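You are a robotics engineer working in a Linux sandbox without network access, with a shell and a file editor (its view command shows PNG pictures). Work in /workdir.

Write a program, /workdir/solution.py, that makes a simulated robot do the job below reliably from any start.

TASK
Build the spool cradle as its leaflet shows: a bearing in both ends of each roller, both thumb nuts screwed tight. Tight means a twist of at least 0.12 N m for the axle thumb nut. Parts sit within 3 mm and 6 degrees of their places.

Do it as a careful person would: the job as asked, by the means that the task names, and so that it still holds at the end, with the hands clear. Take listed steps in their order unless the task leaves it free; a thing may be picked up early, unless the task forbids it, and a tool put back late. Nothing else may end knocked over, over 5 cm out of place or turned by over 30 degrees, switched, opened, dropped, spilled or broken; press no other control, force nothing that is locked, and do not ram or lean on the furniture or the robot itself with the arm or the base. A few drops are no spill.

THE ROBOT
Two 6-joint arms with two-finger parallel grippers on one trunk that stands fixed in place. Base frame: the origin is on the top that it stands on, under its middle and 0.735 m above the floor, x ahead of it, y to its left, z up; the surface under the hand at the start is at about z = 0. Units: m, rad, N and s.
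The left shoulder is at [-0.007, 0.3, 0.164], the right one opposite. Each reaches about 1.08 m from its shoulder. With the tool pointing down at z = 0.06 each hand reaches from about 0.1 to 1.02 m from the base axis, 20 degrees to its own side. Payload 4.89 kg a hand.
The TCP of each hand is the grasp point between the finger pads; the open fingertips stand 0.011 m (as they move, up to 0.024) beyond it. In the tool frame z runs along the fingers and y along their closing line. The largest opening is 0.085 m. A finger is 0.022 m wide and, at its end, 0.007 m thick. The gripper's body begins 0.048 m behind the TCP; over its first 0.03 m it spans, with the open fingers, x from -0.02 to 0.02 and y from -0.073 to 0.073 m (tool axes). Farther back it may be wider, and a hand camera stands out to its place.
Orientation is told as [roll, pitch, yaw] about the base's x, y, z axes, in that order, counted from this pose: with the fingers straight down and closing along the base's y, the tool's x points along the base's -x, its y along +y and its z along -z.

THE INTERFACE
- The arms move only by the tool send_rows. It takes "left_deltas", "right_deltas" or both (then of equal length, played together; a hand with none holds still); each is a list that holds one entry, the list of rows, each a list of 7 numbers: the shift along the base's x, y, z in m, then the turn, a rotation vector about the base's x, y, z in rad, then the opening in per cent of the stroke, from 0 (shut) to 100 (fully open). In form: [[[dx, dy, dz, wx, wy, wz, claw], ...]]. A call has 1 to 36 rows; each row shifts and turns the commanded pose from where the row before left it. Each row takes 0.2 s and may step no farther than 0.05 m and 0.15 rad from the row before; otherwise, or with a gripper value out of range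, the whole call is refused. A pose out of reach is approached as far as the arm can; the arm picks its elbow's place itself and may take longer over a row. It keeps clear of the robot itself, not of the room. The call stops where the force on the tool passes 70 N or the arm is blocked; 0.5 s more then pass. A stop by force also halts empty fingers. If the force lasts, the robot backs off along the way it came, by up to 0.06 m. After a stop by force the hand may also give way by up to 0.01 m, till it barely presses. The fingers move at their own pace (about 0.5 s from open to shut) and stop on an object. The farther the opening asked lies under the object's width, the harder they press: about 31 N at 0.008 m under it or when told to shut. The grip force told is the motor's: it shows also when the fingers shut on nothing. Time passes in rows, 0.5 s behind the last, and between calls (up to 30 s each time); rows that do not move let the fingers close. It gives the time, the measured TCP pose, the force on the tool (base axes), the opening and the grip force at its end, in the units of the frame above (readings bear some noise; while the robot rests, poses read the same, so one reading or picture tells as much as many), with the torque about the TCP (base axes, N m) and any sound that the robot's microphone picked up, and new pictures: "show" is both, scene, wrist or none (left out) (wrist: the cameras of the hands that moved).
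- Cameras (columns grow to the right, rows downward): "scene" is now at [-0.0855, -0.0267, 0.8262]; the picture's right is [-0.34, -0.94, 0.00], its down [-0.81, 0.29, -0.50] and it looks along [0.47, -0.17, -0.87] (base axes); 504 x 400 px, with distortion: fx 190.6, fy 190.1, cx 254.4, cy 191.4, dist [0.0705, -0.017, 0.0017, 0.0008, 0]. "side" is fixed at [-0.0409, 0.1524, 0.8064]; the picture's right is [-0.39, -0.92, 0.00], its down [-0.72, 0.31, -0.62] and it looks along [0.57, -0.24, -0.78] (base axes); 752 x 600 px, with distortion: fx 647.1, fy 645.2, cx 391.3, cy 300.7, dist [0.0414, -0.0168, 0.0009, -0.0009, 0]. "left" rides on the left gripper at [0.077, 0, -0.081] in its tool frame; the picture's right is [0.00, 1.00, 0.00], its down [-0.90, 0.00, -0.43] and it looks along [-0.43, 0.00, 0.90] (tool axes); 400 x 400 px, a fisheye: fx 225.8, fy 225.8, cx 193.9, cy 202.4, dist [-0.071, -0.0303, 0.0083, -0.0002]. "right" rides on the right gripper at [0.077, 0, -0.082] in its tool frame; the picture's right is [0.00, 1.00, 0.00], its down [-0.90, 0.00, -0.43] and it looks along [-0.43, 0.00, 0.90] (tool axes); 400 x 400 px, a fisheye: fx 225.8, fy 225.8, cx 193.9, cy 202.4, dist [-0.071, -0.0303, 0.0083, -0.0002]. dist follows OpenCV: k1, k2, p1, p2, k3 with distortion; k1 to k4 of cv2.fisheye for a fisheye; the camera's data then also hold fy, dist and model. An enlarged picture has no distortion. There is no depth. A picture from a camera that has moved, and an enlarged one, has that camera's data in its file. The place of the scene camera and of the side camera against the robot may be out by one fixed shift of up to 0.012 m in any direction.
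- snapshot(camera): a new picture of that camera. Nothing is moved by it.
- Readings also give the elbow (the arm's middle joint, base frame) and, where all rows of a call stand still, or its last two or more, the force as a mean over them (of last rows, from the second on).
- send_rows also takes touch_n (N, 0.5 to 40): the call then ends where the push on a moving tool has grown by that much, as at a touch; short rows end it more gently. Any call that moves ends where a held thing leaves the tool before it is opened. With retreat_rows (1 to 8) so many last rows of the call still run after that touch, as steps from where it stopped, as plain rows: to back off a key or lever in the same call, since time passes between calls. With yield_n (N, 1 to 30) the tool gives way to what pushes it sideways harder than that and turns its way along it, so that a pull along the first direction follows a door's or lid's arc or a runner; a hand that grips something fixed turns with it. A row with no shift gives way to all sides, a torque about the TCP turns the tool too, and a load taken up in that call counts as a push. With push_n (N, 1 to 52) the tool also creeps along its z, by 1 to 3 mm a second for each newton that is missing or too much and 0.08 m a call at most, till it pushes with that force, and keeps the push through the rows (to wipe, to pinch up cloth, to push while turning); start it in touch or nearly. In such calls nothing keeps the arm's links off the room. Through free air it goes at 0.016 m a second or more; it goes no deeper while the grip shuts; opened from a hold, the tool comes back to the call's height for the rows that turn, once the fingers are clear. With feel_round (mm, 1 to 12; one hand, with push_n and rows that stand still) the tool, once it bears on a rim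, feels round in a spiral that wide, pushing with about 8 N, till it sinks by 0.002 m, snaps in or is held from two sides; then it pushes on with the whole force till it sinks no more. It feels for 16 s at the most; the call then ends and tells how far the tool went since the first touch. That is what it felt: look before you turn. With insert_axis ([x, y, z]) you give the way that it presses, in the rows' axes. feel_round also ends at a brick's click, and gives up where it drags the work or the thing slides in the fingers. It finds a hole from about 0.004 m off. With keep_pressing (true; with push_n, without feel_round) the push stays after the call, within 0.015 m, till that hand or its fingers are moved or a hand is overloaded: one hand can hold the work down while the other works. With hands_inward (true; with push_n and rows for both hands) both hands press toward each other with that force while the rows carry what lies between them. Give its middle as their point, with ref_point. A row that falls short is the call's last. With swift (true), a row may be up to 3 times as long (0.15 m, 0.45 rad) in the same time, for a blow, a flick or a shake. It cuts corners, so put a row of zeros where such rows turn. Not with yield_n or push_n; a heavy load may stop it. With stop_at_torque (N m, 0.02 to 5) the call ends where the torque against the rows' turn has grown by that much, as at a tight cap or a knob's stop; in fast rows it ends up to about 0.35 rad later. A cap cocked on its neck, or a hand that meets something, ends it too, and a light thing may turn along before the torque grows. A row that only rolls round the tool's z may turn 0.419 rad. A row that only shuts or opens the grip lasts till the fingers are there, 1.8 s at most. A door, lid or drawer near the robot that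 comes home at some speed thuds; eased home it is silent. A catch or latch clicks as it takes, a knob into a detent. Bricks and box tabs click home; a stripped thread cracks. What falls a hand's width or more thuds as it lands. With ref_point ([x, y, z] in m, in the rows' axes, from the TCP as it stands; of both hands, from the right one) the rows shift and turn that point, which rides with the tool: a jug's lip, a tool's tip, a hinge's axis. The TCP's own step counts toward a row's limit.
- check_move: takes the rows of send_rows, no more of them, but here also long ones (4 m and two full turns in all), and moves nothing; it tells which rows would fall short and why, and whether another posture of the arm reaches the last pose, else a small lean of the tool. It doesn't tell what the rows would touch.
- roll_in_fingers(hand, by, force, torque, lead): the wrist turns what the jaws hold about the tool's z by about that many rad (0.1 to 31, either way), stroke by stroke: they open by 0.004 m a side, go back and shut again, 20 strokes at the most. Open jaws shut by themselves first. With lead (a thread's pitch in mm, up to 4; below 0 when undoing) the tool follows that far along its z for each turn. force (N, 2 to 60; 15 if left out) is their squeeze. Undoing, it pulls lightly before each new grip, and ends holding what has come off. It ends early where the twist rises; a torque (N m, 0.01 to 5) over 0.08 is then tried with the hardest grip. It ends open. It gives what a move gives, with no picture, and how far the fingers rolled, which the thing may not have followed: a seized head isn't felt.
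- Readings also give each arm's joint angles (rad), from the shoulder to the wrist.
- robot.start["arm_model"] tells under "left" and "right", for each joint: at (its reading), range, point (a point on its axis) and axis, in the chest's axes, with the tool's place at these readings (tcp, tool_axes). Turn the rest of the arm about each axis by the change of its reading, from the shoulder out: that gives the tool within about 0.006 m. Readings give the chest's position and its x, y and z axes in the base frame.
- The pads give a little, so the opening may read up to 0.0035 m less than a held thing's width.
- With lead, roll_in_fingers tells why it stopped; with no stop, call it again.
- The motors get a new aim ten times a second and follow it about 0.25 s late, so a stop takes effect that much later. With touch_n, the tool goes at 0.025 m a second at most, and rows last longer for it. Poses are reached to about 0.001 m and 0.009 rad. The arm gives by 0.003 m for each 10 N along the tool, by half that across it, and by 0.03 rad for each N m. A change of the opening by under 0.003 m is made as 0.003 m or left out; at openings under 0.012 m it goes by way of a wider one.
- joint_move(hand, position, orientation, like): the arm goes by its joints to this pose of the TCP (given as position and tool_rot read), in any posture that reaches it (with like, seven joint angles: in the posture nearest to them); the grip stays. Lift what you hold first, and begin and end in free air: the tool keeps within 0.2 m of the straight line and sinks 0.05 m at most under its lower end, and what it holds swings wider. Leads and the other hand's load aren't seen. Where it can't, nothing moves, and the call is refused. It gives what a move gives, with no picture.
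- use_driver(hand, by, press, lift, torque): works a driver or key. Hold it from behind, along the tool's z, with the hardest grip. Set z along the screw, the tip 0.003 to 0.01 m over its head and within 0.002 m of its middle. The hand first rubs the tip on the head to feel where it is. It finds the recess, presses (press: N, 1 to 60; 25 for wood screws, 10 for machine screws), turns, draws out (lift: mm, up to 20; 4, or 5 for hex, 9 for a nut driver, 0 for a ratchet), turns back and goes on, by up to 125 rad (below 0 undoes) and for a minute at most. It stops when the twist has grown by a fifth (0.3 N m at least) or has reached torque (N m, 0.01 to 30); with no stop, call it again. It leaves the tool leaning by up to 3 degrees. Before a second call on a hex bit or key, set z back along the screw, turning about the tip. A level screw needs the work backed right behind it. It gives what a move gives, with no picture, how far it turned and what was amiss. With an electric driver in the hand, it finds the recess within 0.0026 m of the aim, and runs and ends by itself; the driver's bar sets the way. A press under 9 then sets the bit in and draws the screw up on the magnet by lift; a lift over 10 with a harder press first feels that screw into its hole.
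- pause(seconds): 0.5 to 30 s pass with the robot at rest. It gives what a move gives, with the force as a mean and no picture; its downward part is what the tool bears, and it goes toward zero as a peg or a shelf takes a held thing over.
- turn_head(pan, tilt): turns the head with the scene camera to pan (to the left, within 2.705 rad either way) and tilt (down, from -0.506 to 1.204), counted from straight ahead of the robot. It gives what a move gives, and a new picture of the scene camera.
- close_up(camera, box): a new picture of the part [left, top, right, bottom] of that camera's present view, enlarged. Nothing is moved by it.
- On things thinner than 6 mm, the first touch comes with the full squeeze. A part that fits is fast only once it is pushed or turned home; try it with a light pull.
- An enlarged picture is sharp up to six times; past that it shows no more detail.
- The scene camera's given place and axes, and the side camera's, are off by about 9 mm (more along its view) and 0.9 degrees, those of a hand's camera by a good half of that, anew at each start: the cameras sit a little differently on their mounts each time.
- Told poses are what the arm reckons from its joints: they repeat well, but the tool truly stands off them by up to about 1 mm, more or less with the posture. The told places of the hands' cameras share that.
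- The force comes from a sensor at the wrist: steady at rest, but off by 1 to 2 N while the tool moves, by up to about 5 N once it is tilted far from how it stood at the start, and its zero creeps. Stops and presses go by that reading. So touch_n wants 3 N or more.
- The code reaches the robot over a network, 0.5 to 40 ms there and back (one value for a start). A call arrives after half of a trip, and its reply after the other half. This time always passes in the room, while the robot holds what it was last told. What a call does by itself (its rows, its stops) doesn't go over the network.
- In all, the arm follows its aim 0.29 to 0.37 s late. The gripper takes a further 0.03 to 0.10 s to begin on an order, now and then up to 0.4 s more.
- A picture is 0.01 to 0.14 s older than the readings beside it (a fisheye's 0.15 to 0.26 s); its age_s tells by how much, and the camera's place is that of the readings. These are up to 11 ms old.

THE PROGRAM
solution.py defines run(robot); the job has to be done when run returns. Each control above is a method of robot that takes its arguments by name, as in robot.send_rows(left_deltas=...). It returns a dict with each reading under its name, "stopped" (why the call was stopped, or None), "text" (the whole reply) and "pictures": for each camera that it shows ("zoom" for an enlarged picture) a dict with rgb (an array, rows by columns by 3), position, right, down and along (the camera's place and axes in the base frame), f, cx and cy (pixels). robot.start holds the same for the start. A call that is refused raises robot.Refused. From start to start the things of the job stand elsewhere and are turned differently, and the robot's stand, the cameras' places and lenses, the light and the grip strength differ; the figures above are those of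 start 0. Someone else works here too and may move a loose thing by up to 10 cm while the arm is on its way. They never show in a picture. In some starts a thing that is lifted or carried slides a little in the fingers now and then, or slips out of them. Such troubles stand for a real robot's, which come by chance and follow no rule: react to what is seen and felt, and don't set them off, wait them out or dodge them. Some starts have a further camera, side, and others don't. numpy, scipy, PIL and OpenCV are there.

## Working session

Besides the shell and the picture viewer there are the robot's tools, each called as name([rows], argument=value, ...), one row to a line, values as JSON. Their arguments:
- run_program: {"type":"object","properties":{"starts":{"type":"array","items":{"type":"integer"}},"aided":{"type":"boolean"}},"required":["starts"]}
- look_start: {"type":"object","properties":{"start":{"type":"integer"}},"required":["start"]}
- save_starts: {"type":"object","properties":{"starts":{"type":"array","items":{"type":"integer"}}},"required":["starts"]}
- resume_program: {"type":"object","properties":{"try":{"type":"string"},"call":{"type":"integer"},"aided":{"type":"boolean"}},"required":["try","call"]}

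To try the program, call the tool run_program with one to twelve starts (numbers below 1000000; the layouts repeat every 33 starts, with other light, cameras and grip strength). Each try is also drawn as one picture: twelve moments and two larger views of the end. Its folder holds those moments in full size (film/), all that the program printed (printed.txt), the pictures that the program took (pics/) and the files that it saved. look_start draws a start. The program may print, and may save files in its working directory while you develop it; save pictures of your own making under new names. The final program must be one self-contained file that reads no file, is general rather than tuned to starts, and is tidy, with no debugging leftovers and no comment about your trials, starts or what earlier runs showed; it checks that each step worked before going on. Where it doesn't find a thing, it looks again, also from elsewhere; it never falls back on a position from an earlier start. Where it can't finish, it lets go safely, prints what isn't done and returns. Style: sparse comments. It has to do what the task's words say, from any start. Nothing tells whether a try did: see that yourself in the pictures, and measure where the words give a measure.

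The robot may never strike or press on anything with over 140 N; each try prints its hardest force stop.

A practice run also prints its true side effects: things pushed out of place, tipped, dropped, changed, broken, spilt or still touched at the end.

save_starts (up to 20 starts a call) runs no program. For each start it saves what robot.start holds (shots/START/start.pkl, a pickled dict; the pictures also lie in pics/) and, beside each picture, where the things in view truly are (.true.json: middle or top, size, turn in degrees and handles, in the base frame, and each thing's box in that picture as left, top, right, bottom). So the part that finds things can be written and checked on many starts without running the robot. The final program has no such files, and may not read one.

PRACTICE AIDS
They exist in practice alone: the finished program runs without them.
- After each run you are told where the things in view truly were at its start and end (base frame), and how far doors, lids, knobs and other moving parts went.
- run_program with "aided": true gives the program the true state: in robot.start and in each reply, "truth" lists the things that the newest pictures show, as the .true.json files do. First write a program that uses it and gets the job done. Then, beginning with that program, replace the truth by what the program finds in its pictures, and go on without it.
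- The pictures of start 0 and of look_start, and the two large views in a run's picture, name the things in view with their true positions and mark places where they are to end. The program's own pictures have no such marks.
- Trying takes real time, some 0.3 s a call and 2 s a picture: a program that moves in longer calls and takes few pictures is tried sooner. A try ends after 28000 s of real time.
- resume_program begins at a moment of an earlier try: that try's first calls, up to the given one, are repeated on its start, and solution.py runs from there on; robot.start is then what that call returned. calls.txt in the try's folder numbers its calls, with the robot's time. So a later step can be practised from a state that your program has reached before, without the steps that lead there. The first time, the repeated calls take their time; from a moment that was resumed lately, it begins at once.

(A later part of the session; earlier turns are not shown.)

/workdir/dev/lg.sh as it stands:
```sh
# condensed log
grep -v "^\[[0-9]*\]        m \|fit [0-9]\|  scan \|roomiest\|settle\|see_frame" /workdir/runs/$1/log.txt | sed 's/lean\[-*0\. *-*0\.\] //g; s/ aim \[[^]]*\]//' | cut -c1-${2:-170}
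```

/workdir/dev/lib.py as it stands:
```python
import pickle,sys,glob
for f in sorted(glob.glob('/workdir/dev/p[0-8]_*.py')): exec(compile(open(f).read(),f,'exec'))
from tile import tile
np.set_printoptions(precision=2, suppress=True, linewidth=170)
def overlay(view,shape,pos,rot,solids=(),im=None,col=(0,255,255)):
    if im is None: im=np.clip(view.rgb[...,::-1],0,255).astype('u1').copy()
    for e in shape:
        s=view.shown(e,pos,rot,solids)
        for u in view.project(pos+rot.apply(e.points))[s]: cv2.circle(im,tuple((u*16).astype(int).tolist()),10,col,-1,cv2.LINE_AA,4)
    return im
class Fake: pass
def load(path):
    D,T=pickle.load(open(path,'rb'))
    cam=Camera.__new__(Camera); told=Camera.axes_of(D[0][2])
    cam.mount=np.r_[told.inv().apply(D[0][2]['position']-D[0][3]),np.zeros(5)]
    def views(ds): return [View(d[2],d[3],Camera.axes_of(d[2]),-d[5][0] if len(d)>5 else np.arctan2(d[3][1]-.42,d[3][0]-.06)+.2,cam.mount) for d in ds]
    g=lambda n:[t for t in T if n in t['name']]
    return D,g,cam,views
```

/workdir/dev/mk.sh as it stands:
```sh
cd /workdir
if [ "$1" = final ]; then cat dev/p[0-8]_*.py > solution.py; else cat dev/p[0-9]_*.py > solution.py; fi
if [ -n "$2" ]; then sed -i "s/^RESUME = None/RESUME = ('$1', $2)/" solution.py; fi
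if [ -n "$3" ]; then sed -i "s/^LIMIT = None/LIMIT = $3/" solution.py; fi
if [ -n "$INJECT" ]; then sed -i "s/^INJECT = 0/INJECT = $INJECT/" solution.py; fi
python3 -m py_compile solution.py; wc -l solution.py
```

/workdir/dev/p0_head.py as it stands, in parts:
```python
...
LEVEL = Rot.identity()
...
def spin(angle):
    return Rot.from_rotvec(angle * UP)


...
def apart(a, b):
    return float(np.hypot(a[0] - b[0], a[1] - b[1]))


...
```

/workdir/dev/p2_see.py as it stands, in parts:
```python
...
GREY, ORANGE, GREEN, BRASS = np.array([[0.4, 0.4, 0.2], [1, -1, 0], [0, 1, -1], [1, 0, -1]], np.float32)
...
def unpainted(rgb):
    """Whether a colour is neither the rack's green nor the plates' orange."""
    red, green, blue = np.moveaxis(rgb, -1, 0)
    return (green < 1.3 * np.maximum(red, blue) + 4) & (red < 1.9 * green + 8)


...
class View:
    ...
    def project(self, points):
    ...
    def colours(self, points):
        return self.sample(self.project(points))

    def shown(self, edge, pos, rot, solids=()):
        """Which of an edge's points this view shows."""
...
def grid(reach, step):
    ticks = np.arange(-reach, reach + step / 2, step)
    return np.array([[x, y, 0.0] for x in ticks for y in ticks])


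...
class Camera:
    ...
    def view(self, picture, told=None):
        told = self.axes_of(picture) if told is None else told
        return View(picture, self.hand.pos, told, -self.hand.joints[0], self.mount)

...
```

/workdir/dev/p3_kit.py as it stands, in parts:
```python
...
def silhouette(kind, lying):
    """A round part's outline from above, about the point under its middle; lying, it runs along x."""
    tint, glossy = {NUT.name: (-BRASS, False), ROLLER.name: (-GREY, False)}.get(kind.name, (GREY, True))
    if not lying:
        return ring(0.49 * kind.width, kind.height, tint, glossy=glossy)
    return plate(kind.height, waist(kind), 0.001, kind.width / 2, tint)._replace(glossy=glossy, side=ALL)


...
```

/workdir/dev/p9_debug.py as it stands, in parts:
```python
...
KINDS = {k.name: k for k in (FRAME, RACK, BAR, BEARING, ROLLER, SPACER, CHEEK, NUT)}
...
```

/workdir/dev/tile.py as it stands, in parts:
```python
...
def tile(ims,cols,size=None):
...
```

```bash
cd /workdir; sed -n 341,700p dev/p4_job.py
```

```text
                       for pitch, shift, yaw in product((0, 0.35, 0.6, -0.35), shifts, yaws)]
            awkward, more = self.roomiest(stances, kind.width + 0.012, solids)
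            if more > room + 0.002:
                return awkward, False
        return plain, True

    def reach(self, stance, width):
        """Lowers the open fingers into a stance until they touch; gives by how much they fall short."""
        hand, (spot, yaw, pitch) = self.hand, stance
        pivot = tips(width, pitch)
        hand.go(hand.inward(spot, CLEAR - pivot[2]), yaw, ZERO, opening=width + 0.012, rest=1 * (not pitch))
        if pitch:
            hand.go(at_height(spot, CLEAR), lean=leaning(yaw, pitch), pivot=pivot, rest=1)
        return hand.lower(spot[2], 5, pivot) - spot[2]

    def pick(self, kind):
        """Takes a part; tells whether it can be fitted from that hold."""
        parts = [part for part in self.loose if part.kind is kind]
        for part in sorted(parts, key=lambda part: self.tries_at(part.pos)):
            self.tried.append(part.pos)
            seen = self.inspect(part)
            if seen:
                break
        else:
            raise Mishap("no %s is to be seen" % kind.name)
        stance, plain = self.stance_for(seen)
        if stance is None:
            raise Mishap("the %s is out of reach" % kind.name)
        if self.reach(stance, kind.width) > 0.002:
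            raise Mishap("the fingers met something beside the %s" % kind.name)
        near = self.see(seen, 0.004)
        if near is None:
            raise Mishap("the %s is not between the fingers" % kind.name)
        self.hand.settle(stance.spot + flat(near.pos - seen.pos), pivot=tips(kind.width, stance.pitch))
        self.grasp(near, kind.width)
        self.loose = [other for other in self.loose if other is not part]
        for view in self.earlier:
            view.cover(near.pos + near.rot.apply(1.1 * bulk(kind)))
        return plain

    def retrieve(self, stray):
        """Takes a stray by touch; one that lies is best scooped up with the hand leaning along it."""
        hand, (kind, spot, axis), solids = self.hand, stray, self.obstacles(but=stray.spot)
        if axis is None:
            tip = spot + max(kind.hold, 0.0015) * UP
            holds = [(kind.width, [(tip, yaw, pitch) for yaw in hand.yaws(spot) for pitch in pitches])
                     for pitches in ([0], [0.35, 0.6, 0.8, -0.35, -0.6])]
        else:
            tip = spot + max(kind.width / 2 - 0.009, 0.0015) * UP
            shares = {BAR.name: (0.1, 0.25, 0.4, -0.1, -0.25), ROLLER.name: (0.17, 0, -0.1)}.get(kind.name, [0])
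            holds = [(waist(kind), [(tip + share * kind.height * heading(yaw), yaw, pitch)
                                    for share, yaw in product(shares, self.square(spin(axis), spot, 0.5 * pitch))])
                     for pitch in (SCOOP, 0, 0.4)]
            if kind is not BAR:
                holds.append((kind.height, [(tip, yaw, 0) for yaw in self.square(spin(axis + np.pi / 2), spot)]))
        choices = [(width, *self.roomiest(stances, width + 0.012, solids)) for width, stances in holds]
        width, stance, room = max(choices, key=lambda choice: min(choice[2], 0.001))
        self.tried.append(spot)
        if room < -0.006:
            raise Mishap("there is no room to take the fallen %s" % kind.name)
        short = self.reach(stance, width)
        if short > kind.width / 2 + 0.008:
            raise Mishap("the fingers met something over the fallen %s" % kind.name)
        if short > 0.0005:
            hand.go(hand.pos + 0.001 * UP)
        if axis is None:
            self.grasp(Part(kind, spot, LEVEL), width)
        else:
            rot = spin(axis if width == kind.height else stance.yaw) * Rot.from_rotvec([0, np.pi / 2, 0])
            self.grasp(Part(kind, spot + kind.width / 2 * UP - rot.apply(kind.height / 2 * UP), rot), width)

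    def put_down(self):
        """Stands the held part where the table is freest; if the hold does not allow it, lays it to be scooped up."""
        hand, (kind, at, turn), solids = self.hand, self.held, self.obstacles()

        def freedom(spot):
            room = min(0.09, *(apart(spot, centre) - radius - 0.4 * top for centre, radius, top in solids))
            return room - 0.03 * apart(spot, hand.pos)

        spot = max((mm(x, y, 0) for x in range(220, 561, 20) for y in range(-160, 21, 20)), key=freedom)
        middle, axis = at + turn.apply(kind.height / 2 * UP), turn.apply(UP)
        stands = axis[2] > np.cos(SCOOP + 0.1)
        # A low part tips the rest of the way by itself, before the camera nears the table.
        pitch = max(-np.arctan2(axis[0], axis[2]), -0.5 if kind.height < 0.02 else -1) if stands else np.arcsin(axis[2])
        pitch *= abs(pitch) > 0.1
        tilt = Rot.from_rotvec([0, pitch, 0])
        down = at_height(spot, -tilt.apply(self.underside() - middle)[:, 2].min())
        tip = tilt.apply(tips(self.grip, pitch) - middle)
        yaws = [SIDEWAYS] if kind is CHEEK else hand.yaws(spot)[2:-2]
        stances = [(down + spin(yaw).apply(tip), yaw, pitch) if stands else (spot, yaw, SCOOP) for yaw in yaws]
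        yaw = (self.roomiest(stances, self.grip + 0.008, solids)[0] or Stance(spot, SIDEWAYS, pitch)).yaw
        if not stands:
            yaw = SIDEWAYS + wrap(2 * (yaw - np.arctan2(axis[1], axis[0]) - SIDEWAYS)) / 2
        self.rise()
        hand.go(at_height(spot, CLEAR + max(kind.height / 2, 0.015)), yaw, ZERO, pivot=middle)
        hand.go(None, lean=spin(yaw).apply(tilt.as_rotvec()), pivot=middle, rest=2)
        if hand.lower(down[2] - 0.006, 4, middle) > down[2] + 0.025:
            raise Mishap("the %s met something on its way down" % kind.name)
        self.let_go()
        if stands:
            self.loose.insert(0, Part(kind, spot, spin(swing_twist(hand.rot * turn)[1])))
        self.rise()

    # ------------------------------------------------ fitting

    def offer(self, kind, seat, entry):
        """Fetches a part and brings it just over its place."""
        fresh = not self.held
        if fresh and not self.pick(kind):
            self.put_down()
            if not self.pick(kind):
                raise Mishap("there is no room to take the %s" % kind.name)
        hand, (kind, at, turn) = self.hand, self.held
        spot = self.on_frame(seat)
        if kind is CHEEK:
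            yaw = min(self.square(self.frame.rot, spot),
                      key=lambda yaw: (spin(yaw) * turn * self.frame.rot.inv()).magnitude())
        else:
            end = (entry - 0.008 if kind in (BEARING, NUT) else spot[2]) + kind.hold
            solids = [solid for solid in self.obstacles() if apart(solid[0], spot) > 0.003]
            stances = [(at_height(spot, end), yaw, 0) for yaw in hand.yaws(spot)]
            yaw = self.stance_on_frame(stances, kind.width + 0.008, solids).yaw
        if fresh:
            self.carry(spot, yaw)
        height = CLEAR + max(-at[2], tip_length(kind.width))
        self.see_frame(yaw, height)
        hand.travel(at_height(self.on_frame(seat), height), yaw)
        if not self.holding():
            raise Mishap("the %s has slipped out of the fingers" % kind.name)
        self.see_held()
        lean, twist = swing_twist(self.held.rot)
        if kind is CHEEK:
            yaw += wrap(swing_twist(self.frame.rot)[1] - twist - yaw)
        over = entry + (0.012 if kind is BAR else 0.005)
        hand.settle(at_height(self.on_frame(seat), over), yaw, -spin(yaw).apply(lean), self.held.pos)

    def feed(self, end, force, past):
        """Lowers the held part towards an end, trying round about until it gets past a height; gives where it stops."""
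        hand, (kind, at, _) = self.hand, self.held
        over = hand.point(at)
        for offset in [None, *0.0016 * heading(np.array([0, 3, 1, 4, 2, 5]) * np.pi / 3)]:
            if offset is not None:
                hand.go(at_height(hand.aimed(at), over[2]), pivot=at)
                hand.go(over + offset, pivot=at, rest=2)
            reached = hand.lower(end, force, at)
            if not self.holding():
                raise Mishap("the %s has slipped out of the fingers" % kind.name)
            if reached < past:
                return reached
        raise Mishap("the %s does not go in" % kind.name)

    def set_in(self, kind, seat):
        entry, reached, self.begun = SOCKET_TOP if kind is BAR else AXLE_TOP, self.begun, None
        if reached is None:
            self.offer(kind, seat, entry)
            reached = self.feed(seat[2] - 0.004, 8, entry - 0.007)
        if not -0.003 < reached - seat[2] < (0.005 if kind is BAR else 0.003):
            raise Mishap("the %s did not go into its place" % kind.name)
        if self.held:
            self.let_go()

    def push(self, seat, pitch):
        """Pushes a bearing down its axle with the fingertips, aimed afresh since a push off its middle jams it."""
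        hand, pivot, top = self.hand, tips(GAP, pitch), seat[2] + BEARING.height
        self.rise()
        self.see_frame(hand.yaw, CLEAR + 0.025)
        spot, yaw = at_height(self.on_frame(seat), top if pitch else max(top, REACH)), hand.yaw
        if pitch:
            solids = [solid for solid in self.obstacles() if apart(solid[0], spot) > 0.003 and solid[2] > 0.012]
            stances = [(spot, yaw, way * pitch) for yaw in hand.yaws(spot) for way in (1, -1)]
            _, yaw, pitch = self.stance_on_frame(stances, GAP, solids)
            pivot = tips(GAP, pitch)
        hand.go(at_height(spot, CLEAR), yaw, opening=GAP, pivot=tips(GAP))
        hand.settle(at_height(spot, CLEAR), yaw, leaning(yaw, pitch), pivot)
        if hand.lower(spot[2] - 0.004, 5, pivot) < max(self.begun - 0.005, top - 0.0025):
            self.begun = None
            raise Mishap("the bearing is not on the axle")
        reached = hand.press(spot, pivot, home=spot[2] == top) - BEARING.height
        self.begun = max(reached, seat[2])
        if abs(reached + BEARING.height - spot[2]) > (0.0025 if spot[2] == top else 0.005):
            raise Mishap("the bearing did not go down its axle")

    def push_on(self, seat):
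        """Starts a bearing on the axle and pushes it home; the fingers reach its foot only by leaning."""
        if self.begun is None:
            self.offer(BEARING, seat, AXLE_TOP)
            self.begun = self.feed(AXLE_TOP - 0.012, 13, AXLE_TOP - 0.001)
            self.let_go()
        if max(self.begun, seat[2]) > REACH - 0.003:
            self.push(seat, 0)
        if seat[2] < REACH - 0.003:
            self.push(seat, 0.6)

    def screw_on(self, seat):
        """Screws a nut down stroke by stroke; the push that goes with each holds the light cradle fast."""
        hand, wide, pivot = self.hand, NUT.width + 0.012, tips(NUT.width)
        if self.begun is None:
            self.offer(NUT, seat, AXLE_TOP)
            self.begun = self.feed(AXLE_TOP - 0.007, 5, AXLE_TOP - 0.0012)
            spot = at_height(hand.point(self.held.pos), seat[2] + 0.0065)
        else:
            self.see_frame(hand.yaw, CLEAR + 0.025)
            spot = self.on_frame(seat) + 0.0065 * UP
            hand.go(at_height(spot, CLEAR), opening=wide, pivot=pivot, rest=2)
        low, high = hand.yaws(spot)[[0, -1]]
        unloaded, twists = [], [0]
        for _ in range(16):
            if not self.held:
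                hand.go(at_height(spot, max(hand.aimed(pivot)[2], spot[2])), high, ZERO, pivot=pivot)
                hand.settle(spot, pivot=pivot)
                unloaded.append(hand.torque[2])
                begun, self.begun = self.begun, None
                self.grasp(Part(NUT, hand.point(pivot) - 0.0065 * UP, LEVEL), NUT.width)
                self.begun = begun
            seated, began = twists[-1] > 0.1, hand.yaw
            if not seated:
                hand.bear(4 if self.begun > AXLE_TOP - 0.005 else 14)
                seated = not hand.move(yaw=max(began - TURN, low), stop_at_torque=0.08)
                self.begun -= (began - hand.yaw) * LEAD / (2 * np.pi)
            if seated and unloaded and self.begun < seat[2] + 0.003:
                twists.append(self.tighten(np.mean(unloaded), seat[2] + 0.0015))
            hand.ease()
            hand.move(opening=wide, rest=2)
            self.held = None
            if twists[-1] > TIGHT + 0.04 or min(twists[-2:]) > TIGHT:
                break
        else:
            raise Mishap("the thumb nut does not get tight")
        self.rise(seat[2] + NUT.height + 0.012)
        hand.go(None, opening=0.016, rest=2)
        if abs(hand.lower(seat[2] + NUT.height - 0.003, 4, tips(0.016)) - seat[2] - NUT.height) > 0.0025:
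            raise Mishap("the thumb nut does not sit on the cheek")

    def tighten(self, unloaded, floor):
        """Twists a seated nut in small steps while the fingertips stay over a floor; gives the twist that it bore."""
        hand, twists = self.hand, [0, 0, 0]
        hand.bear(24)
        while np.mean(twists[-3:]) < TIGHT + 0.07 and len(twists) < 12 and hand.move(yaw=hand.yaw - 0.05, rest=2):
            if hand.point(tips(NUT.width))[2] < floor:
                break
            twists.append(hand.torque[2] - unloaded)
        return np.convolve(twists, np.ones(3) / 3).max()

    def mount(self, kind, seat):
        if kind is BEARING:
            self.push_on(seat)
        elif kind is NUT:
            self.screw_on(seat)
        else:
            self.set_in(kind, seat)
        self.built.append((kind, seat))
        self.begun, self.tried = None, []
        self.rise()

    def withdraw(self):
        """Comes away from whatever went wrong."""
        self.hand.accept()
        if self.held and not self.holding():
            # It may have landed upright under the hand.
            below = Part(self.held.kind, flat(self.hand.point(self.held.pos)), LEVEL)
            self.loose += [below] * (apart(below.pos, self.frame.pos) > 0.04)
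            self.held = None
        elif self.held and self.begun is not None:
            self.let_go()
        self.rise()

    def recover(self, kind, seat, failures):
        """Gets ready for another try at a step: finds things again and picks up what has fallen."""
        self.withdraw()
        if self.held and failures == 1:
            return
        for _ in range(3):
            if self.held:
                self.put_down()
            views = self.survey(self.scan(failures - 1))
            if self.begun is not None or self.muster(kind, seat) or kind is CHEEK:
                return
            if failures % 3 == 0 and any(part.kind is kind for part in self.loose):
                return
            stray = self.stray(kind, views)
            if stray is None:
                return
            self.retrieve(stray)
        self.put_down()

    def persist(self, action):
        for failures in range(TRIES):
            try:
                return action(failures)
            except (Mishap, self.robot.Refused):
                if failures == TRIES - 1:
                    raise

    def advance(self, failures):
        step = STEPS[len(self.built)]
        if failures:
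            self.recover(*step, failures)
        self.mount(*step)

    def start(self):
        """Puts the other arm out of the way and gets to know the table."""
        other = Hand(self.robot, "right")
        other.go(at_height(other.pos, 0.42))
        other.go(mm(480, -140, 860), lean=np.array([0, -1.3, 0]))
        self.persist(self.calibrate)

    def build(self):
        self.start()
        while len(self.built) < len(STEPS):
            self.persist(self.advance)

    def finish(self):
        self.withdraw()
        if self.held:
            self.put_down()
        self.rise(0.22)


def run(robot):
    builder = Builder(robot)
    for stage in (builder.build, builder.finish):
        try:
            stage()
        except Exception as why:
            print("Stopped:", why)
    left = [kind.name for kind, _ in STEPS[len(builder.built):]]
    print("Not fitted: " + ", ".join(left) if left else "The spool cradle is built.")
```

```bash
cd /workdir; cat dev/p9_debug.py; cat dev/ed.py dev/f.sh dev/dr.sh dev/rep.sh dev/t38.py; ls runs | tail -20
```

```text
# ======== debugging
import pickle, sys, traceback, functools
np.set_printoptions(precision=1, suppress=True, linewidth=200)
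LOG = open('log.txt', 'w'); REC = []; STATE = {'calls': 0, 'truth': {}}
def log(*a): print('[%d]' % STATE['calls'], *a, file=LOG, flush=True)
def short(v):
    if isinstance(v, Kind): return v.name
    if isinstance(v, (Part, Fit, Stray)): return '(' + ' '.join(short(x) for x in v) + ')'
    if isinstance(v, Rot): l, y = swing_twist(v); return 'lean%s yaw%.1f' % (np.degrees(l[:2]), np.degrees(y))
    if isinstance(v, np.ndarray): return str(v * 1e3) if v.size < 9 else '..'
    if isinstance(v, float): return '%.4f' % v
    if isinstance(v, (list, tuple)): return '[' + ', '.join(short(x) for x in v) + ']' if len(v) < 5 else '[%d]' % len(v)
    return str(v)[:60]
def traced(owner, name, after=None, enter=False):
    f = getattr(owner, name)
    @functools.wraps(f)
    def g(self, *a, **k):
        if enter: log('>>', name, *map(short, a))
        r = f(self, *a, **k)
        if not enter or after: log('  ', name, *map(short, a), '->', short(r), after(self) if after else '')
        return r
    setattr(owner, name, g)
_fit = fit
def fit(views, shape, pos, rot, free, *a, **k):
    r = _fit(views, shape, pos, rot, free, *a, **k)
    who = sys._getframe(1).f_code.co_name
    v = views[0]
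    if who != 'calibrate':
        h = STATE['builder'].hand
        log('     fit', len(REC), who, 'moved', (r.pos - pos) * 1e3, np.degrees((r.rot * rot.inv()).as_rotvec()), 'support %.2f' % r.support, ('hand %s z %.1f' % (h.rot.inv().apply(r.pos - h.pos) * 1e3, r.pos[2] * 1e3), [(t['centre'], t['tilt']) for t in STATE.get('last', []) if np.linalg.norm(t['centre'] - r.pos - [0, 0, t['size'][2] / 2]) < 0.012]) if who == 'see_held' else '')
        REC.append(dict(who=who, view=(v.picture, v.tcp, v.told, v.bearing, STATE['builder'].camera.mount), shape=[tuple(e) for e in shape], before=(pos, rot), after=tuple(r), solids=a[1] if len(a) > 1 else k.get('solids', ()), call=STATE['calls'], free=np.packbits(v.free), hand=(STATE['builder'].hand.pos, STATE['builder'].hand.rot)))
    return r
hs = lambda h: 'pos %s aim %s F %s open %.1f %s' % (h.pos * 1e3, h.aim * 1e3, h.force, h.opening * 1e3, (h.stopped or '')[:14])
for n in ('lower', 'press', 'settle'): traced(Hand, n, hs)
for n, after in (('tighten', None), ('muster', None), ('feel_seat', None), ('suspects', None), ('carry', lambda b: hs(b.hand)), ('see_stray', None), ('stray', None), ('grasp', lambda b: 'open %.1f' % (b.hand.opening * 1e3)), ('see_held', lambda b: short(b.held) + ' open %.1f' % (b.hand.opening * 1e3)), ('see_frame', lambda b: short(b.frame)),
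                 ('survey', lambda b: short(b.frame) + short(b.rack) + ' '.join('%s%s' % (p.kind.name, p.pos[:2] * 1e3) for p in b.loose if p.pos[2] < 0.002))):
    if hasattr(Builder, n): traced(Builder, n, after)
_room = Builder.roomiest
def roomiest(self, *a):
    r = _room(self, *a); log('   roomiest', short(r[0]) if r[0] else None, 'room %.1f' % (r[1] * 1e3)); return r
Builder.roomiest = roomiest
for n in ('mount', 'recover', 'put_down', 'retrieve'):
    if hasattr(Builder, n): traced(Builder, n, enter=True)
_move = Hand.move
def move(self, *a, **k):
    r = _move(self, *a, **k)
    if sys._getframe(1).f_code.co_name in ('press', 'screw_on', 'bear', 'tighten'): log('       m', k, hs(self), 'T', self.torque * 1e3, 'yaw %.2f' % swing_twist(self.rot)[1], 'sq %.1f' % STATE.get('sq', 0))
    return r
Hand.move = move
traced(Camera, 'calibrate', lambda c: c.mount * 1e3)
def truths(kind=''): return ' '.join('%s%s/%d' % (t['name'].split()[-1], (np.array(t['centre']) * 1e3).astype(int), t['tilt']) for t in STATE['truth'].values() if kind in t['name'] and (kind or 0.1 < t['centre'][0] < 0.8) and (not kind or 'rack' not in t['name']))
_scan = Builder.scan
def scan(self, *a):
    STATE['truth'] = {}
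    r = _scan(self, *a)
    if self.built or STATE['calls'] > 20: log('   TRUTH', truths(STEPS[len(self.built)][0].name), '|', truths())
    REC.append(dict(who='survey', views=[(v.picture, v.tcp, v.told, v.bearing, self.camera.mount) for v in r], truth=dict(STATE['truth']), built=len(self.built), held=self.held and self.held.kind.name, call=STATE['calls']))
    log('   scan', len(REC) - 1)
    return r
Builder.scan = scan
_cal = Camera.calibrate
def calibrate(self, views, shape, pos, rot):
    REC.append(dict(who='cal', views=[(v.picture, v.tcp, v.told, v.bearing, self.mount) for v in views], before=(pos, rot)))
    return _cal(self, views, shape, pos, rot)
Camera.calibrate = calibrate
_init = Builder.__init__
def init(self, robot): STATE['builder'] = self; _init(self, robot)
Builder.__init__ = init
import io, os
KINDS = {k.name: k for k in (FRAME, RACK, BAR, BEARING, ROLLER, SPACER, CHEEK, NUT)}
View.__getstate__ = lambda v: {k: x for k, x in v.__dict__.items() if k != 'rgb'}
def _set(v, d): v.__dict__.update(d); v.rgb = v.picture['rgb'].astype(np.float32)
View.__setstate__ = _set
class Pk(pickle.Pickler):
    def persistent_id(self, o):
        if isinstance(o, Kind): return ('kind', o.name)
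        if isinstance(o, Spy): return ('robot',)
        if isinstance(o, type) and o.__name__ in ('Part', 'Hand', 'Camera', 'Builder', 'Fit', 'View', 'Edge'): return ('class', o.__name__)
class Unpk(pickle.Unpickler):
    def persistent_load(self, p): return KINDS[p[1]] if p[0] == 'kind' else STATE['robot'] if p[0] == 'robot' else globals()[p[1]]
_mount = Builder.mount
def mount(self, *a):
    if not self.held: Pk(open('state_%d.pkl' % STATE['calls'], 'wb')).dump(self.__dict__)
    return _mount(self, *a)
Builder.mount = mount
INJECT = 0
LIMIT = None
_adv = Builder.advance
def advance(self, f):
    if LIMIT and len(self.built) >= LIMIT: raise KeyError('limit')
    return _adv(self, f)
Builder.advance = advance
RESUME = None
if RESUME:
    def init(self, robot):
        STATE['builder'] = self; STATE['calls'] = RESUME[1]
        self.begun = self.edge = self.grip = None; self.__dict__.update(Unpk(open('/workdir/runs/%s/state_%d.pkl' % RESUME, 'rb')).load())
    Builder.__init__ = init; Builder.start = lambda self: None
_mi = Mishap.__init__
def mi(self, *a): log('!!', *a, hs(STATE['builder'].hand)); _mi(self, *a)
Mishap.__init__ = mi
class Spy:
    def __init__(self, robot): self._r = robot
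    def __getattr__(self, n):
        f = getattr(self._r, n)
        if n in ('start', 'Refused'): return f
        def g(**k):
            b = STATE.get('builder')
            if INJECT and n == 'send_rows' and b and b.held and b.begun is None and 'touch_n' not in k and len(b.built) not in STATE.setdefault('dropped', {}):
                rng = STATE.setdefault('rng', np.random.default_rng(int(b.frame.pos[0] * 1e6)))
                left = STATE.setdefault('fuse%d' % len(b.built), [int(rng.integers(1, 22)) if rng.random() < INJECT else 10 ** 6])
                rows = k['left_deltas'][0]
                if left[0] < len(rows):
                    cut = [list(x) for x in rows[:left[0] + 2]]
                    for x in cut[left[0]:]: x[6] = 100 * (b.grip + 0.008) / STROKE
                    cut = cut + [[0] * 6 + [cut[-1][6]]] * 1
                    f(left_deltas=[cut[:36]]); r = f(left_deltas=[[[0.0] * 7] * 2]); STATE['calls'] += 2
                    STATE['dropped'][len(b.built)] = 1
                    log('## DROP', b.held.kind.name, np.array(r['left_position']) * 1e3, 'open', r['left_opening'])
                    r['stopped'] = 'injected'
                    return r
                left[0] -= len(rows)
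            r = f(**k); STATE['calls'] += 1
            for t in r.get('truth', []): STATE['truth'][(t['name'], tuple(t['centre']))] = t
            STATE['last'] = r.get('truth', []); STATE['sq'] = r.get('left_gripper_force', 0)
            extra = [l for l in r['text'].split('\n') if not l.startswith(('left', 'right', 'chest', 'head', 'time'))]
            if n in ('roll_in_fingers', 'pause') or (n == 'send_rows' and any('as much as was asked' not in l for l in extra)): log('     @', n, {a: b for a, b in k.items() if 'deltas' not in a}, extra, r['left_position'], r['left_ft_force'], r['left_wrist_torque'], r['left_opening'])
            return r
        return g
_run = run
def run(robot):
    STATE['robot'] = Spy(robot)
    try: _run(STATE['robot'])
    except KeyError as e: log('LIMIT', e, traceback.format_exc()[-300:] if 'limit' not in str(e) else '')
    except Exception: log(traceback.format_exc()); print(traceback.format_exc()[-600:])
    STATE['truth'] = {}; STATE['robot'].snapshot(camera='scene'); log('END', truths())
    for r in REC:
        for v in r.get('views', [r.get('view')]):
            v[0].pop('truth', None)
            if v[0]['rgb'].ndim == 3: v[0]['rgb'] = cv2.imencode('.jpg', v[0]['rgb'], [cv2.IMWRITE_JPEG_QUALITY, 97]) [1].ravel()
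    pickle.dump(REC, open('rec.pkl', 'wb'))
def sub(f,a,b,n=1):
    f='/workdir/dev/'+f; s=open(f).read(); assert s.count(a)>=1,(f,a); open(f,'w').write(s.replace(a,b) if n==0 else s.replace(a,b,n))
def between(f,a,b,new):
    f='/workdir/dev/'+f; s=open(f).read(); i=s.index(a); j=s.index(b,i) if b else len(s); open(f,'w').write(s[:i]+new+s[j:])
# sh dev/f.sh RUN FROM TO [WIDTH]
grep -v "fit [0-9]\|  scan \|settle\|        m " /workdir/runs/$1/log.txt | awk -F'[][]' -v a=$2 -v b=$3 '$2>=a && $2<=b' | sed "s/lean\[-*0\. *-*0\.\] //g; s/ aim \[[^]]*\]//; s/ | .*//; s/  */ /g" | cut -c1-${4:-150}
# drops and what came of them
sh /workdir/dev/lg.sh $1 300 | grep "DROP\|!!\|TRUTH\| stray \|>> put_down\|heard\|Error" | grep -v "injected" | sed 's/ | .*//; s/ pos \[/ [/; s/ F \[.*//; s/ stray [a-z ]*\[6\] ->/ stray/; s/ open 0.0//; s/bearing\[/[/g; s/  */ /g; s/the hand did not get through//; s/(left hand)//' | cut -c1-${2:-110}
# mishaps of runs with this prefix
for d in /workdir/runs/$1*; do echo "== $(basename $d): mounts $(grep -c '>> mount' $d/log.txt) lowers $(grep -c ' lower ' $d/log.txt)"; grep '!!\|Traceback\|Error\|heard' $d/log.txt | cut -c1-${2:-150}; done
import sys,re,time; sys.path.insert(0,'/workdir/dev'); from ov import *
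import os
def cases(run):
    R=rec(run); L=open('/workdir/runs/%s/log.txt'%run).read().split('\n'); last=None; out=[]
    for a,b in zip(L,L[1:]):
        m=re.search(r'fit (\d+) recognise',a); s=re.search(r'see_stray (bearing|spacer|thumb nut) \[([^]]*)\]',b)
        if m and s:
            i=int(m[1]); T=[r for r in R[:i] if r['who']=='survey'][-1]['truth']
            spot=np.array(s[2].split(),float)/1e3
            near=[t for t in T.values() if apart(t['centre'],spot)<0.016 and abs(t['centre'][2]-spot[2]-.005)<.012]
            out.append((run,i,s[1],spot,view_of(R[i]),near))
    return out
if not os.path.exists('/tmp/strays.pkl'):
    C=[]
    for run in sorted(os.listdir('/workdir/runs')):
        if run[:3] in ('041','045','046','048') and os.path.exists('/workdir/runs/%s/rec.pkl'%run):
            for c in cases(run):
                key=(c[0],c[2],tuple(np.round(c[3]/.01)))
                if key not in [k for k,_ in C]: v=c[4]; C.append((key,c[:4]+((v.picture,v.tcp,v.told,v.bearing,v.eye,v.axes,np.packbits(v.free)),c[5])))
    pickle.dump([c for _,c in C],open('/tmp/strays.pkl','wb'))
C=pickle.load(open('/tmp/strays.pkl','rb'))
def mk(v):
    w=View(*v[:4],np.zeros(8)); w.eye,w.axes=v[4:6]; w.free=np.unpackbits(v[6])[:w.free.size].reshape(w.free.shape); return w
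KINDS={k.name:k for k in (BAR,BEARING,ROLLER,SPACER,NUT)}
if __name__=='__main__':
  print(len(C))
  import collections
  print(collections.Counter((c[2],' '.join('%s/%d'%(t['name'].split()[-1],round(t['tilt']/45)*45) for t in c[5]),int(c[3][2]*1e3)) for c in C))
046_start137
046_start138
046_start141
046_start143
047_start165
047_start166
047_start167
047_start168
047_start169
047_start170
047_start171
047_start172
047_start173
047_start174
047_start175
047_start176
048_start136
048_start139
048_start140
048_start143
```

```bash
cd /workdir; sh dev/mk.sh final; cat dev/ov.py | head -60; python3 dev/t38.py
```

```text
1420 solution.py
# python3 dev/ov.py RUN idx... : overlays of recorded fits
import os; sys_=__import__('sys'); sys_.path.insert(0,'/workdir/dev')
from lib import *
def rec(run):
    R=pickle.load(open(f'/workdir/runs/{run}/rec.pkl','rb'))
    for r in R:
        for v in r.get('views',[r.get('view')]):
            if v[0]['rgb'].ndim==1: v[0]['rgb']=cv2.imdecode(v[0]['rgb'],1)
    return R
def view_of(r):
    v=View(*r['view'])
    if 'free' in r: v.free=np.unpackbits(r['free'])[:v.free.size].reshape(v.free.shape)
    return v
def shape_of(r): return [Edge(*e[:4],{0:ALL,0.4:NEAR,-0.35:FAR,-0.001:BEYOND}.get(e[4],e[4])) for e in r['shape']]
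def draw(r):
    v=view_of(r); im=overlay(v,shape_of(r),r['after'][0],r['after'][1],r['solids'])
    return im
if __name__=='__main__':
    R=rec(sys.argv[1]); size=int(sys.argv[2]); ims=[]
    for i in sys.argv[3:]:
        raw=i.endswith('r'); r=R[int(i.rstrip('r'))]
        im=r['view'][0]['rgb'][...,::-1].copy() if raw else draw(r)
        cv2.putText(im,i+' '+r['who'],(3,18),0,.7,(0,255,255),2); ims.append(im)
    cv2.imwrite('/tmp/t.png',tile(ims,min(len(ims),1600//size),(size,size)))
249
Counter({('bearing', '', 0): 56, ('thumb nut', '', 0): 50, ('bearing', '', 83): 33, ('bearing', '', 8): 23, ('bearing', 'bearing/0', 83): 14, ('spacer', '', 8): 13, ('spacer', '', 0): 13, ('spacer', '', 83): 8, ('bearing', 'nut/0', 0): 7, ('bearing', 'bearing/90', 0): 6, ('thumb nut', '', 99): 4, ('spacer', 'bearing/0', 83): 4, ('bearing', 'bearing/0', 8): 3, ('bearing', 'spacer/0', 0): 3, ('spacer', 'nut/0', 0): 2, ('bearing', 'bearing/0', 5): 2, ('bearing', 'bearing/180', 5): 1, ('thumb nut', 'nut/180', 0): 1, ('thumb nut', '', 5): 1, ('thumb nut', '', 72): 1, ('bearing', 'bearing/135', 5): 1, ('bearing', 'bearing/180', 0): 1, ('bearing', 'bearing/0', 0): 1, ('spacer', 'bearing/0', 8): 1})
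```

```bash
cd /workdir; cat > dev/t39.py <<'E'
import sys; sys.path.insert(0,'/workdir/dev'); from t38 import *
ims=[]
for c in C:
    if c[2]=='bearing' and any('bearing' in t['name'] and 60<t['tilt']<150 for t in c[5]):
        v=mk(c[4]); t=c[5][0]
        im=v.picture['rgb'][...,::-1].copy()
        p=v.project(np.array(t['centre'])); cv2.circle(im,(int(p[0]),int(p[1])),3,(0,0,255),-1)
        print(c[0],c[1],c[3],t['centre'],t['tilt'],im.shape)
        ims.append(im)
cv2.imwrite('/tmp/t.png',tile(ims,4,(380,380)))
E
python3 dev/t39.py
```

```text
046_start133 76 [0.63 0.01 0.01] [0.624, 0.012, 0.013] 146 (400, 400, 3)
046_start135 41 [ 0.51 -0.27  0.  ] [0.518, -0.27, 0.01] 90 (400, 400, 3)
046_start135 56 [ 0.52 -0.08  0.  ] [0.521, -0.079, 0.01] 90 (400, 400, 3)
046_start135 71 [ 0.52 -0.09  0.  ] [0.521, -0.08, 0.01] 90 (400, 400, 3)
048_start143 111 [ 0.44 -0.29  0.  ] [0.444, -0.281, 0.01] 90 (400, 400, 3)
048_start143 124 [ 0.54 -0.03  0.  ] [0.54, -0.04, 0.01] 90 (400, 400, 3)
048_start143 387 [ 0.55 -0.03  0.  ] [0.54, -0.04, 0.01] 90 (400, 400, 3)
```

View /tmp/t.png

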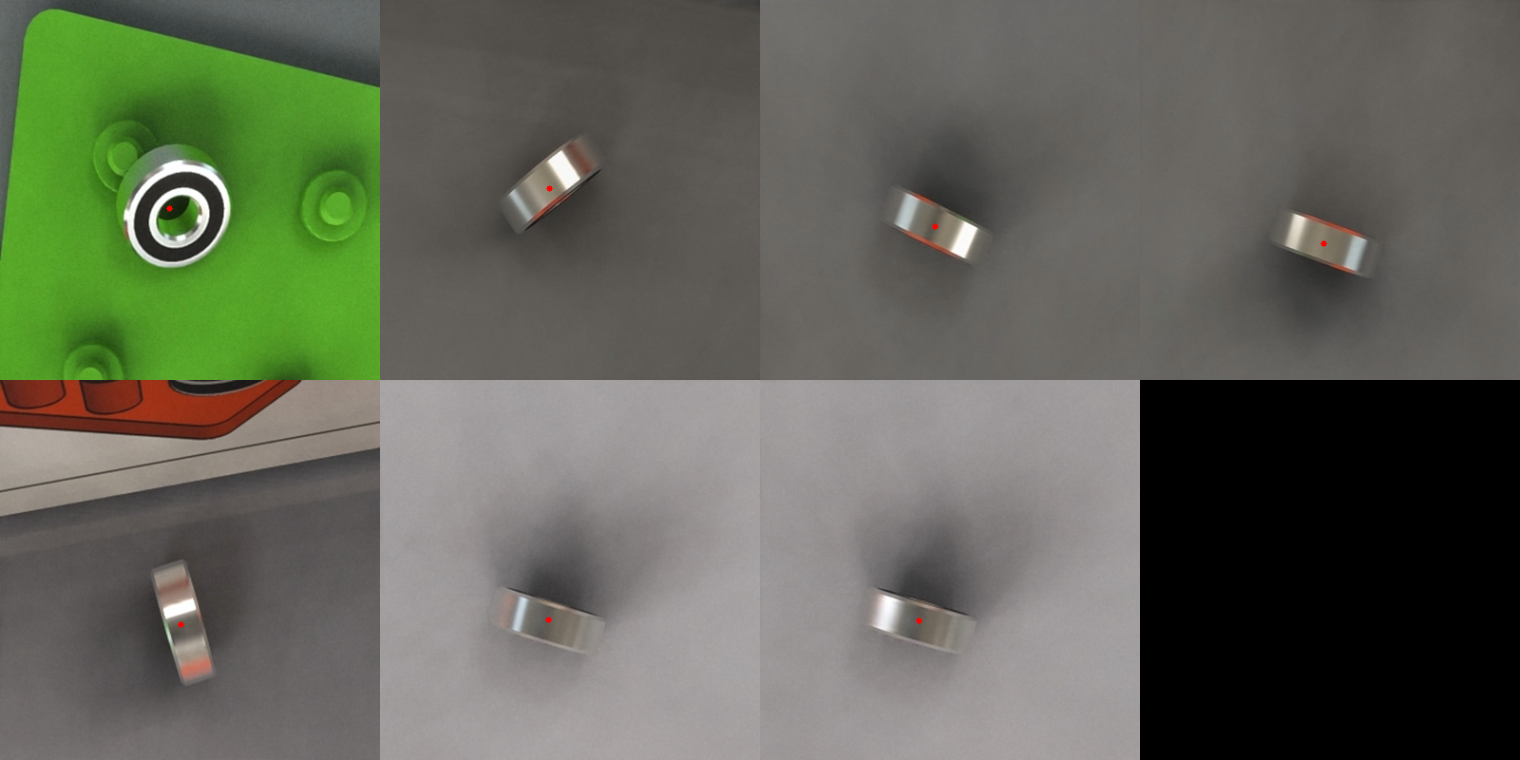

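```bash
cd /workdir; cat > dev/t39.py <<'E'
import sys; sys.path.insert(0,'/workdir/dev'); from t38 import *
from multiprocessing import Pool
def search2(view, edge, pos, shifts, span, turns, gain, norm):
    rot=LEVEL; shown=view.shown(edge,pos,rot); score=np.zeros((len(turns),len(shifts)))
    if not shown.any(): return pos,0,0
    for row,turn in zip(score,turns):
        turned=spin(turn); points=pos+turned.apply(edge.points[shown])+shifts[:,None]; out=span*turned.apply(edge.normals[shown])
        inner,outer=view.colours(points-out),view.colours(points+out)
        if norm and edge.glossy: step=abs(inner-outer).max(-1)/((inner+outer)@GREY+20)
        else: step=(inner-outer)@edge.tint/((inner+outer)@GREY+20)
        row+=(unpainted(inner)*np.tanh(gain*(abs(step) if edge.glossy else step))).sum(1)
    t,s=np.unravel_index(score.argmax(),score.shape)
    return pos+shifts[s],turns[t],score.max()/(shown.sum()+1)
P=[(0.06*.022,1.3*0.06*.022,6,0),(0.0007,0.0007,6,0),(0.0007,0.0007,12,0),(0.0007,0.0007,12,1),(0.0005,0.0005,16,0)]
def job(c):
    kind=KINDS[c[2]]; v=mk(c[4]); size,reach=max(kind.width,kind.height),0.008+0.3*kind.width; r=[]
    for step,span,gain,norm in P:
        t0=time.time()
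        pos,turn,m=search2(v,silhouette(kind,True),c[3],grid(reach,step),span,np.arange(0,np.pi,3*step/size),gain,norm)
        r.append((m,min([apart(pos,t['centre']) for t in c[5]]+[.099])*1e3,time.time()-t0))
    return r
if __name__=='__main__':
    D=[c for c in C if c[2]=='bearing']
    with Pool(4) as p: R=p.map(job,D)
    R=np.array(R); pos=np.array([any('bearing' in t['name'] and t['tilt']==90 for t in c[5]) for c in D]); neg=np.array([not c[5] for c in D]); low=np.array([c[3][2]<.004 for c in D])
    np.set_printoptions(precision=2,suppress=True,linewidth=200)
    for k,p in enumerate(P):
        print(p,'t %.1f'%R[:,k,2].mean()); print('  pos',R[pos,k,0],R[pos,k,1]); print('  neg table',np.sort(R[neg&low,k,0])[::-1][:14]); print('  neg other',np.sort(R[neg&~low,k,0])[::-1][:14])
E
nproc; time python3 dev/t39.py
```

```text
2
(0.0013199999999999998, 0.0017159999999999999, 6, 0) t 0.0
  pos [0.65 0.61 0.62 0.83 0.49 0.56] [4.64 1.91 2.46 0.9  7.91 2.06]
  neg table [0.8  0.76 0.76 0.75 0.74 0.74 0.73 0.72 0.72 0.71 0.71 0.71 0.7  0.69]
  neg other [0.89 0.89 0.88 0.88 0.88 0.88 0.87 0.87 0.87 0.87 0.87 0.87 0.87 0.87]
(0.0007, 0.0007, 6, 0) t 0.3
  pos [0.59 0.59 0.58 0.76 0.48 0.49] [3.83 3.29 3.86 0.78 4.2  2.75]
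  neg table [0.67 0.65 0.64 0.63 0.62 0.6  0.6  0.59 0.59 0.59 0.59 0.59 0.59 0.58]
  neg other [0.8  0.79 0.79 0.79 0.78 0.78 0.78 0.77 0.77 0.77 0.77 0.77 0.77 0.76]
(0.0007, 0.0007, 12, 0) t 0.3
  pos [0.69 0.66 0.66 0.92 0.57 0.61] [1.   3.29 3.2  0.78 4.2  1.91]
  neg table [0.83 0.76 0.76 0.75 0.75 0.74 0.74 0.74 0.74 0.73 0.72 0.7  0.69 0.68]
  neg other [0.91 0.9  0.9  0.89 0.89 0.89 0.88 0.87 0.87 0.87 0.87 0.87 0.87 0.86]
(0.0007, 0.0007, 12, 1) t 0.4
  pos [0.72 0.67 0.67 0.93 0.59 0.63] [1.   3.29 3.2  0.78 4.2  1.91]
  neg table [0.86 0.84 0.83 0.82 0.81 0.8  0.8  0.78 0.78 0.78 0.77 0.77 0.76 0.74]
  neg other [0.92 0.92 0.91 0.91 0.91 0.9  0.9  0.9  0.9  0.9  0.9  0.9  0.9  0.89]
(0.0005, 0.0005, 16, 0) t 0.7
  pos [0.67 0.66 0.68 0.93 0.59 0.64] [1.52 2.96 3.23 0.61 4.22 2.96]
  neg table [0.84 0.81 0.8  0.79 0.78 0.75 0.74 0.73 0.73 0.71 0.71 0.69 0.68 0.68]
  neg other [0.89 0.87 0.87 0.87 0.87 0.87 0.87 0.87 0.86 0.86 0.86 0.86 0.85 0.85]
real	1m7.661s
user	2m8.688s
sys	0m3.312s
```

```bash
cd /workdir; for r in 136 139; do echo == $r; sh dev/dr.sh 048_start$r 130 | head -28; done
```

```text
== 136
[45] ## DROP brace bar [ 564.1 -189.1 209.1]
[58] TRUTH bar[692 -69 51]/0 bar[ 527 -252 6]/90
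[71] stray (brace bar [ 527.4 -251. 0. ] 0.1187) 
[71] !! there is no room to take the fallen brace bar [ 525.6 -172.1 152.4]
[84] TRUTH bar[692 -69 51]/0 bar[ 527 -252 6]/90
[97] stray (brace bar [ 527.4 -251. 0. ] 0.1187) 
[97] !! there is no room to take the fallen brace bar [ 525.9 -170.2 153. ]
[110] TRUTH bar[692 -69 51]/0 bar[ 527 -252 6]/90
[140] !! no brace bar is to be seen [ 564.3 -190. 151.9]
[153] TRUTH bar[ 564 -191 54]/0 bar[ 527 -252 6]/90
[166] stray (brace bar [ 527.2 -251.1 0. ] 0.1187) 
[166] !! there is no room to take the fallen brace bar [ 528.2 -168.9 152.8]
[179] TRUTH bar[ 564 -191 54]/0 bar[ 527 -252 6]/90
[192] stray (brace bar [ 526.8 -251. 0. ] 0.1187) 
[192] !! there is no room to take the fallen brace bar [ 523.2 -170.9 152.8]
[205] TRUTH bar[ 564 -191 54]/0 bar[ 527 -252 6]/90
[228] stray (brace bar [ 527.2 -251.1 0. ] 0.1187) 
[228] !! there is no room to take the fallen brace bar [ 514.6 -157.2 153. ]
[241] TRUTH bar[ 564 -191 54]/0 bar[ 527 -252 6]/90
[264] stray (brace bar [ 527.2 -251. 0. ] 0.1187) 
[264] !! there is no room to take the fallen brace bar [664.2 -95.1 153.5]
[277] TRUTH bar[ 564 -191 54]/0 bar[ 527 -252 6]/90
[298] stray (brace bar [ 527.2 -251.1 0. ] 0.1187) 
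[298] !! there is no room to take the fallen brace bar [671.9 -94.9 153.1]
[311] TRUTH bar[ 564 -191 54]/0 bar[ 527 -252 6]/90
[336] stray (brace bar [ 527.4 -251.1 0. ] 0.1187) 
[336] !! there is no room to take the fallen brace bar [ 590.1 -147. 152.6]
[349] TRUTH bar[ 564 -191 54]/0 bar[ 527 -252 6]/90
== 139
[80] ## DROP bearing [572.3 -55. 59.4]
[94] TRUTH 
[161] ## DROP bearing [ 370.9 -188.7 151.5]
[174] TRUTH 
[196] stray (bearing [ 388.1 -172.9 8. ] None) 
[201] !! the fingers missed the bearing [ 379. -178.4 35.1]
[215] TRUTH 
[237] stray (bearing [ 403. -166.4 8. ] None) 
[244] !! the fingers missed the bearing [ 393.2 -165.6 39.3]
[258] TRUTH 
[333] ## DROP roller [ 336.4 -138. 207.9]
[346] TRUTH 
[361] stray (roller [365.4 -78.9 0. ] 1.1400) 
[365] >> put_down
[366] !!  (stopped in row 6 : the held thing left the tool; the commanded pose is now the measured one) [366.5 -76.2 123.7]
[380] TRUTH 
[395] stray (roller [341.1 -97.4 0. ] 1.1400) 
[399] >> put_down
[419] TRUTH 
[463] !! the roller did not go into its place [ 384.6 -166.7 95.3]
[470] !! the roller did not go into its place [ 384.4 -166.7 95.1]
[471] >> put_down
[490] TRUTH 
[511] !! the roller did not go into its place [ 384.4 -166.7 95.6]
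[512] >> put_down
[531] TRUTH 
[550] !! the roller did not go into its place [ 383.9 -166. 95.8]
[551] >> put_down
```

```bash
cd /workdir; for r in 140 143; do echo == $r; sh dev/dr.sh 048_start$r 130 | head -34; done
```

```text
== 140
[41] ## DROP brace bar [546.3 -91.5 124.7]
[55] TRUTH bar[ 647 -144 51]/0 bar[564 -68 6]/90
[70] stray (brace bar [564.8 -68.6 0. ] 2.4448) 
[73] >> put_down
[75] @ send_rows {} ['heard: thud', 'stopped in row 13 : the held thing left the tool; the commanded pose is now the measured one'
[75] !!  (stopped in row 13 : the held thing left the tool; the commanded pose is now the measured one) [ 422.1 -150. 185.3]
[88] TRUTH bar[ 647 -144 51]/0 bar[ 389 -148 6]/90
[103] stray (brace bar [ 388.6 -148.5 0. ] 1.6141) 
[108] >> put_down
[128] TRUTH bar[ 647 -144 51]/0 bar[ 340 -160 46]/180
[169] ## DROP brace bar [ 517.5 -103.5 118.7]12
[303] ## DROP roller [346.7 -65.7 116. ]
[317] TRUTH [700 -62 15]/0 [665 -39 15]/0 [ 501 -141 15]/0 [479 -55 15]/0 roller[479 -56 47]/0 roller[345 -1 23]/83
[329] stray (roller [348. -1.2 0. ] 0.4750) 
[334] !! the fingers missed the roller [367.3 8.7 33.2]
[348] TRUTH [700 -62 15]/0 [665 -39 15]/0 [ 501 -141 15]/0 [479 -55 15]/0 roller[479 -56 47]/0 roller[345 -1 23]/83
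[356] stray (roller [348. -1.2 0. ] 0.3800) 
[361] !! the fingers missed the roller [368.5 7.1 32.8]
[375] TRUTH [700 -62 15]/0 [665 -39 15]/0 [ 501 -141 15]/0 [479 -55 15]/0 roller[479 -56 47]/0 roller[344 -2 23]/83
[392] stray (roller [345.7 -3.4 0. ] 0.3800) 
[397] !! the fingers missed the roller [365.8 4.6 33. ]
[411] TRUTH [700 -62 15]/0 [665 -39 15]/0 [ 501 -141 15]/0 [479 -55 15]/0 roller[479 -56 47]/0 roller[344 -3 23]/83
[419] stray (roller [345.7 -3.2 0. ] 0.3800) 
[424] !! the fingers missed the roller [365.9 4.8 33.6]
[438] TRUTH [700 -62 15]/0 [665 -39 15]/0 [ 501 -141 15]/0 [479 -55 15]/0 roller[479 -56 47]/0 roller[343 -3 23]/83
[446] stray (roller [346. -3.7 0. ] 0.3800) 
[451] !! the fingers missed the roller [366.5 4.5 33.4]
[465] TRUTH [700 -62 15]/0 [665 -39 15]/0 [ 501 -141 15]/0 [479 -55 15]/0 roller[479 -56 47]/0 roller[343 -3 23]/83
[479] stray None 
[479] !! no roller is to be seen [ 523.7 -147. 152.5]
[492] TRUTH [700 -62 15]/0 [665 -39 15]/0 [ 501 -141 15]/0 [479 -55 15]/0 roller[479 -56 47]/0 roller[343 -3 23]/83
[500] stray None 
[500] !! no roller is to be seen [339.7 -78.8 153. ]
[513] TRUTH [700 -62 15]/0 [665 -39 15]/0 [ 501 -141 15]/0 [479 -55 15]/0 roller[479 -56 47]/0 roller[343 -3 23]/83
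== 143
[43] ## DROP brace bar [ 439.3 -159.4 124.5]
[57] TRUTH bar[ 661 -230 51]/0 bar[ 462 -136 11]/83
[74] stray (brace bar [ 462.2 -135.6 0. ] 2.6347) 
[78] >> put_down
[84] @ send_rows {} ['heard: thud'] [0.5404, -0.0205, 0.0462] [-0.3, -0.3, 0.3] [0.0, -0.01, 0.04] 0.0203
[98] TRUTH bar[ 661 -230 51]/0 bar[541 -84 6]/90
[110] stray None 
[132] !! no brace bar is to be seen [ 406.4 -148.6 151.9]
[145] TRUTH bar[ 407 -148 54]/0 bar[541 -84 6]/90
[158] stray (brace bar [542. -84.7 0. ] 1.5903) 
[162] >> put_down
[166] ## DROP brace bar [539.5 -22.5 181.2]
[179] TRUTH bar[ 407 -148 54]/0 bar[ 578 -199 6]/90
[196] stray None 
[196] !! no brace bar is to be seen [508.2 -71.1 153.1]
[209] TRUTH bar[ 407 -148 54]/0 bar[ 578 -199 6]/90
[228] stray None 
[228] !! no brace bar is to be seen [ 505.9 -103. 153.1]
[241] TRUTH bar[ 407 -148 54]/0 bar[ 578 -199 6]/90
[260] stray (brace bar [ 578.6 -199.4 0. ] 1.4954) 
[263] >> put_down
[284] TRUTH bar[ 407 -148 54]/0 bar[565 -41 6]/90
[303] stray None 
[303] !! no brace bar is to be seen [234.9 -73.2 153.2]
[316] TRUTH bar[ 407 -148 54]/0 bar[565 -41 6]/90
[339] stray None 
[339] !! no brace bar is to be seen [313.1 -9. 152.6]
[352] TRUTH bar[ 407 -148 54]/0 bar[565 -41 6]/90
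[369] stray None 
[369] !! no brace bar is to be seen [258.2 -15.5 153.6]
[382] TRUTH bar[ 407 -148 54]/0 bar[565 -41 6]/90
[403] stray None 
[403] !! no brace bar is to be seen [ 220.1 -120.7 152. ]
[416] TRUTH bar[ 407 -148 54]/0 bar[565 -41 6]/90
```

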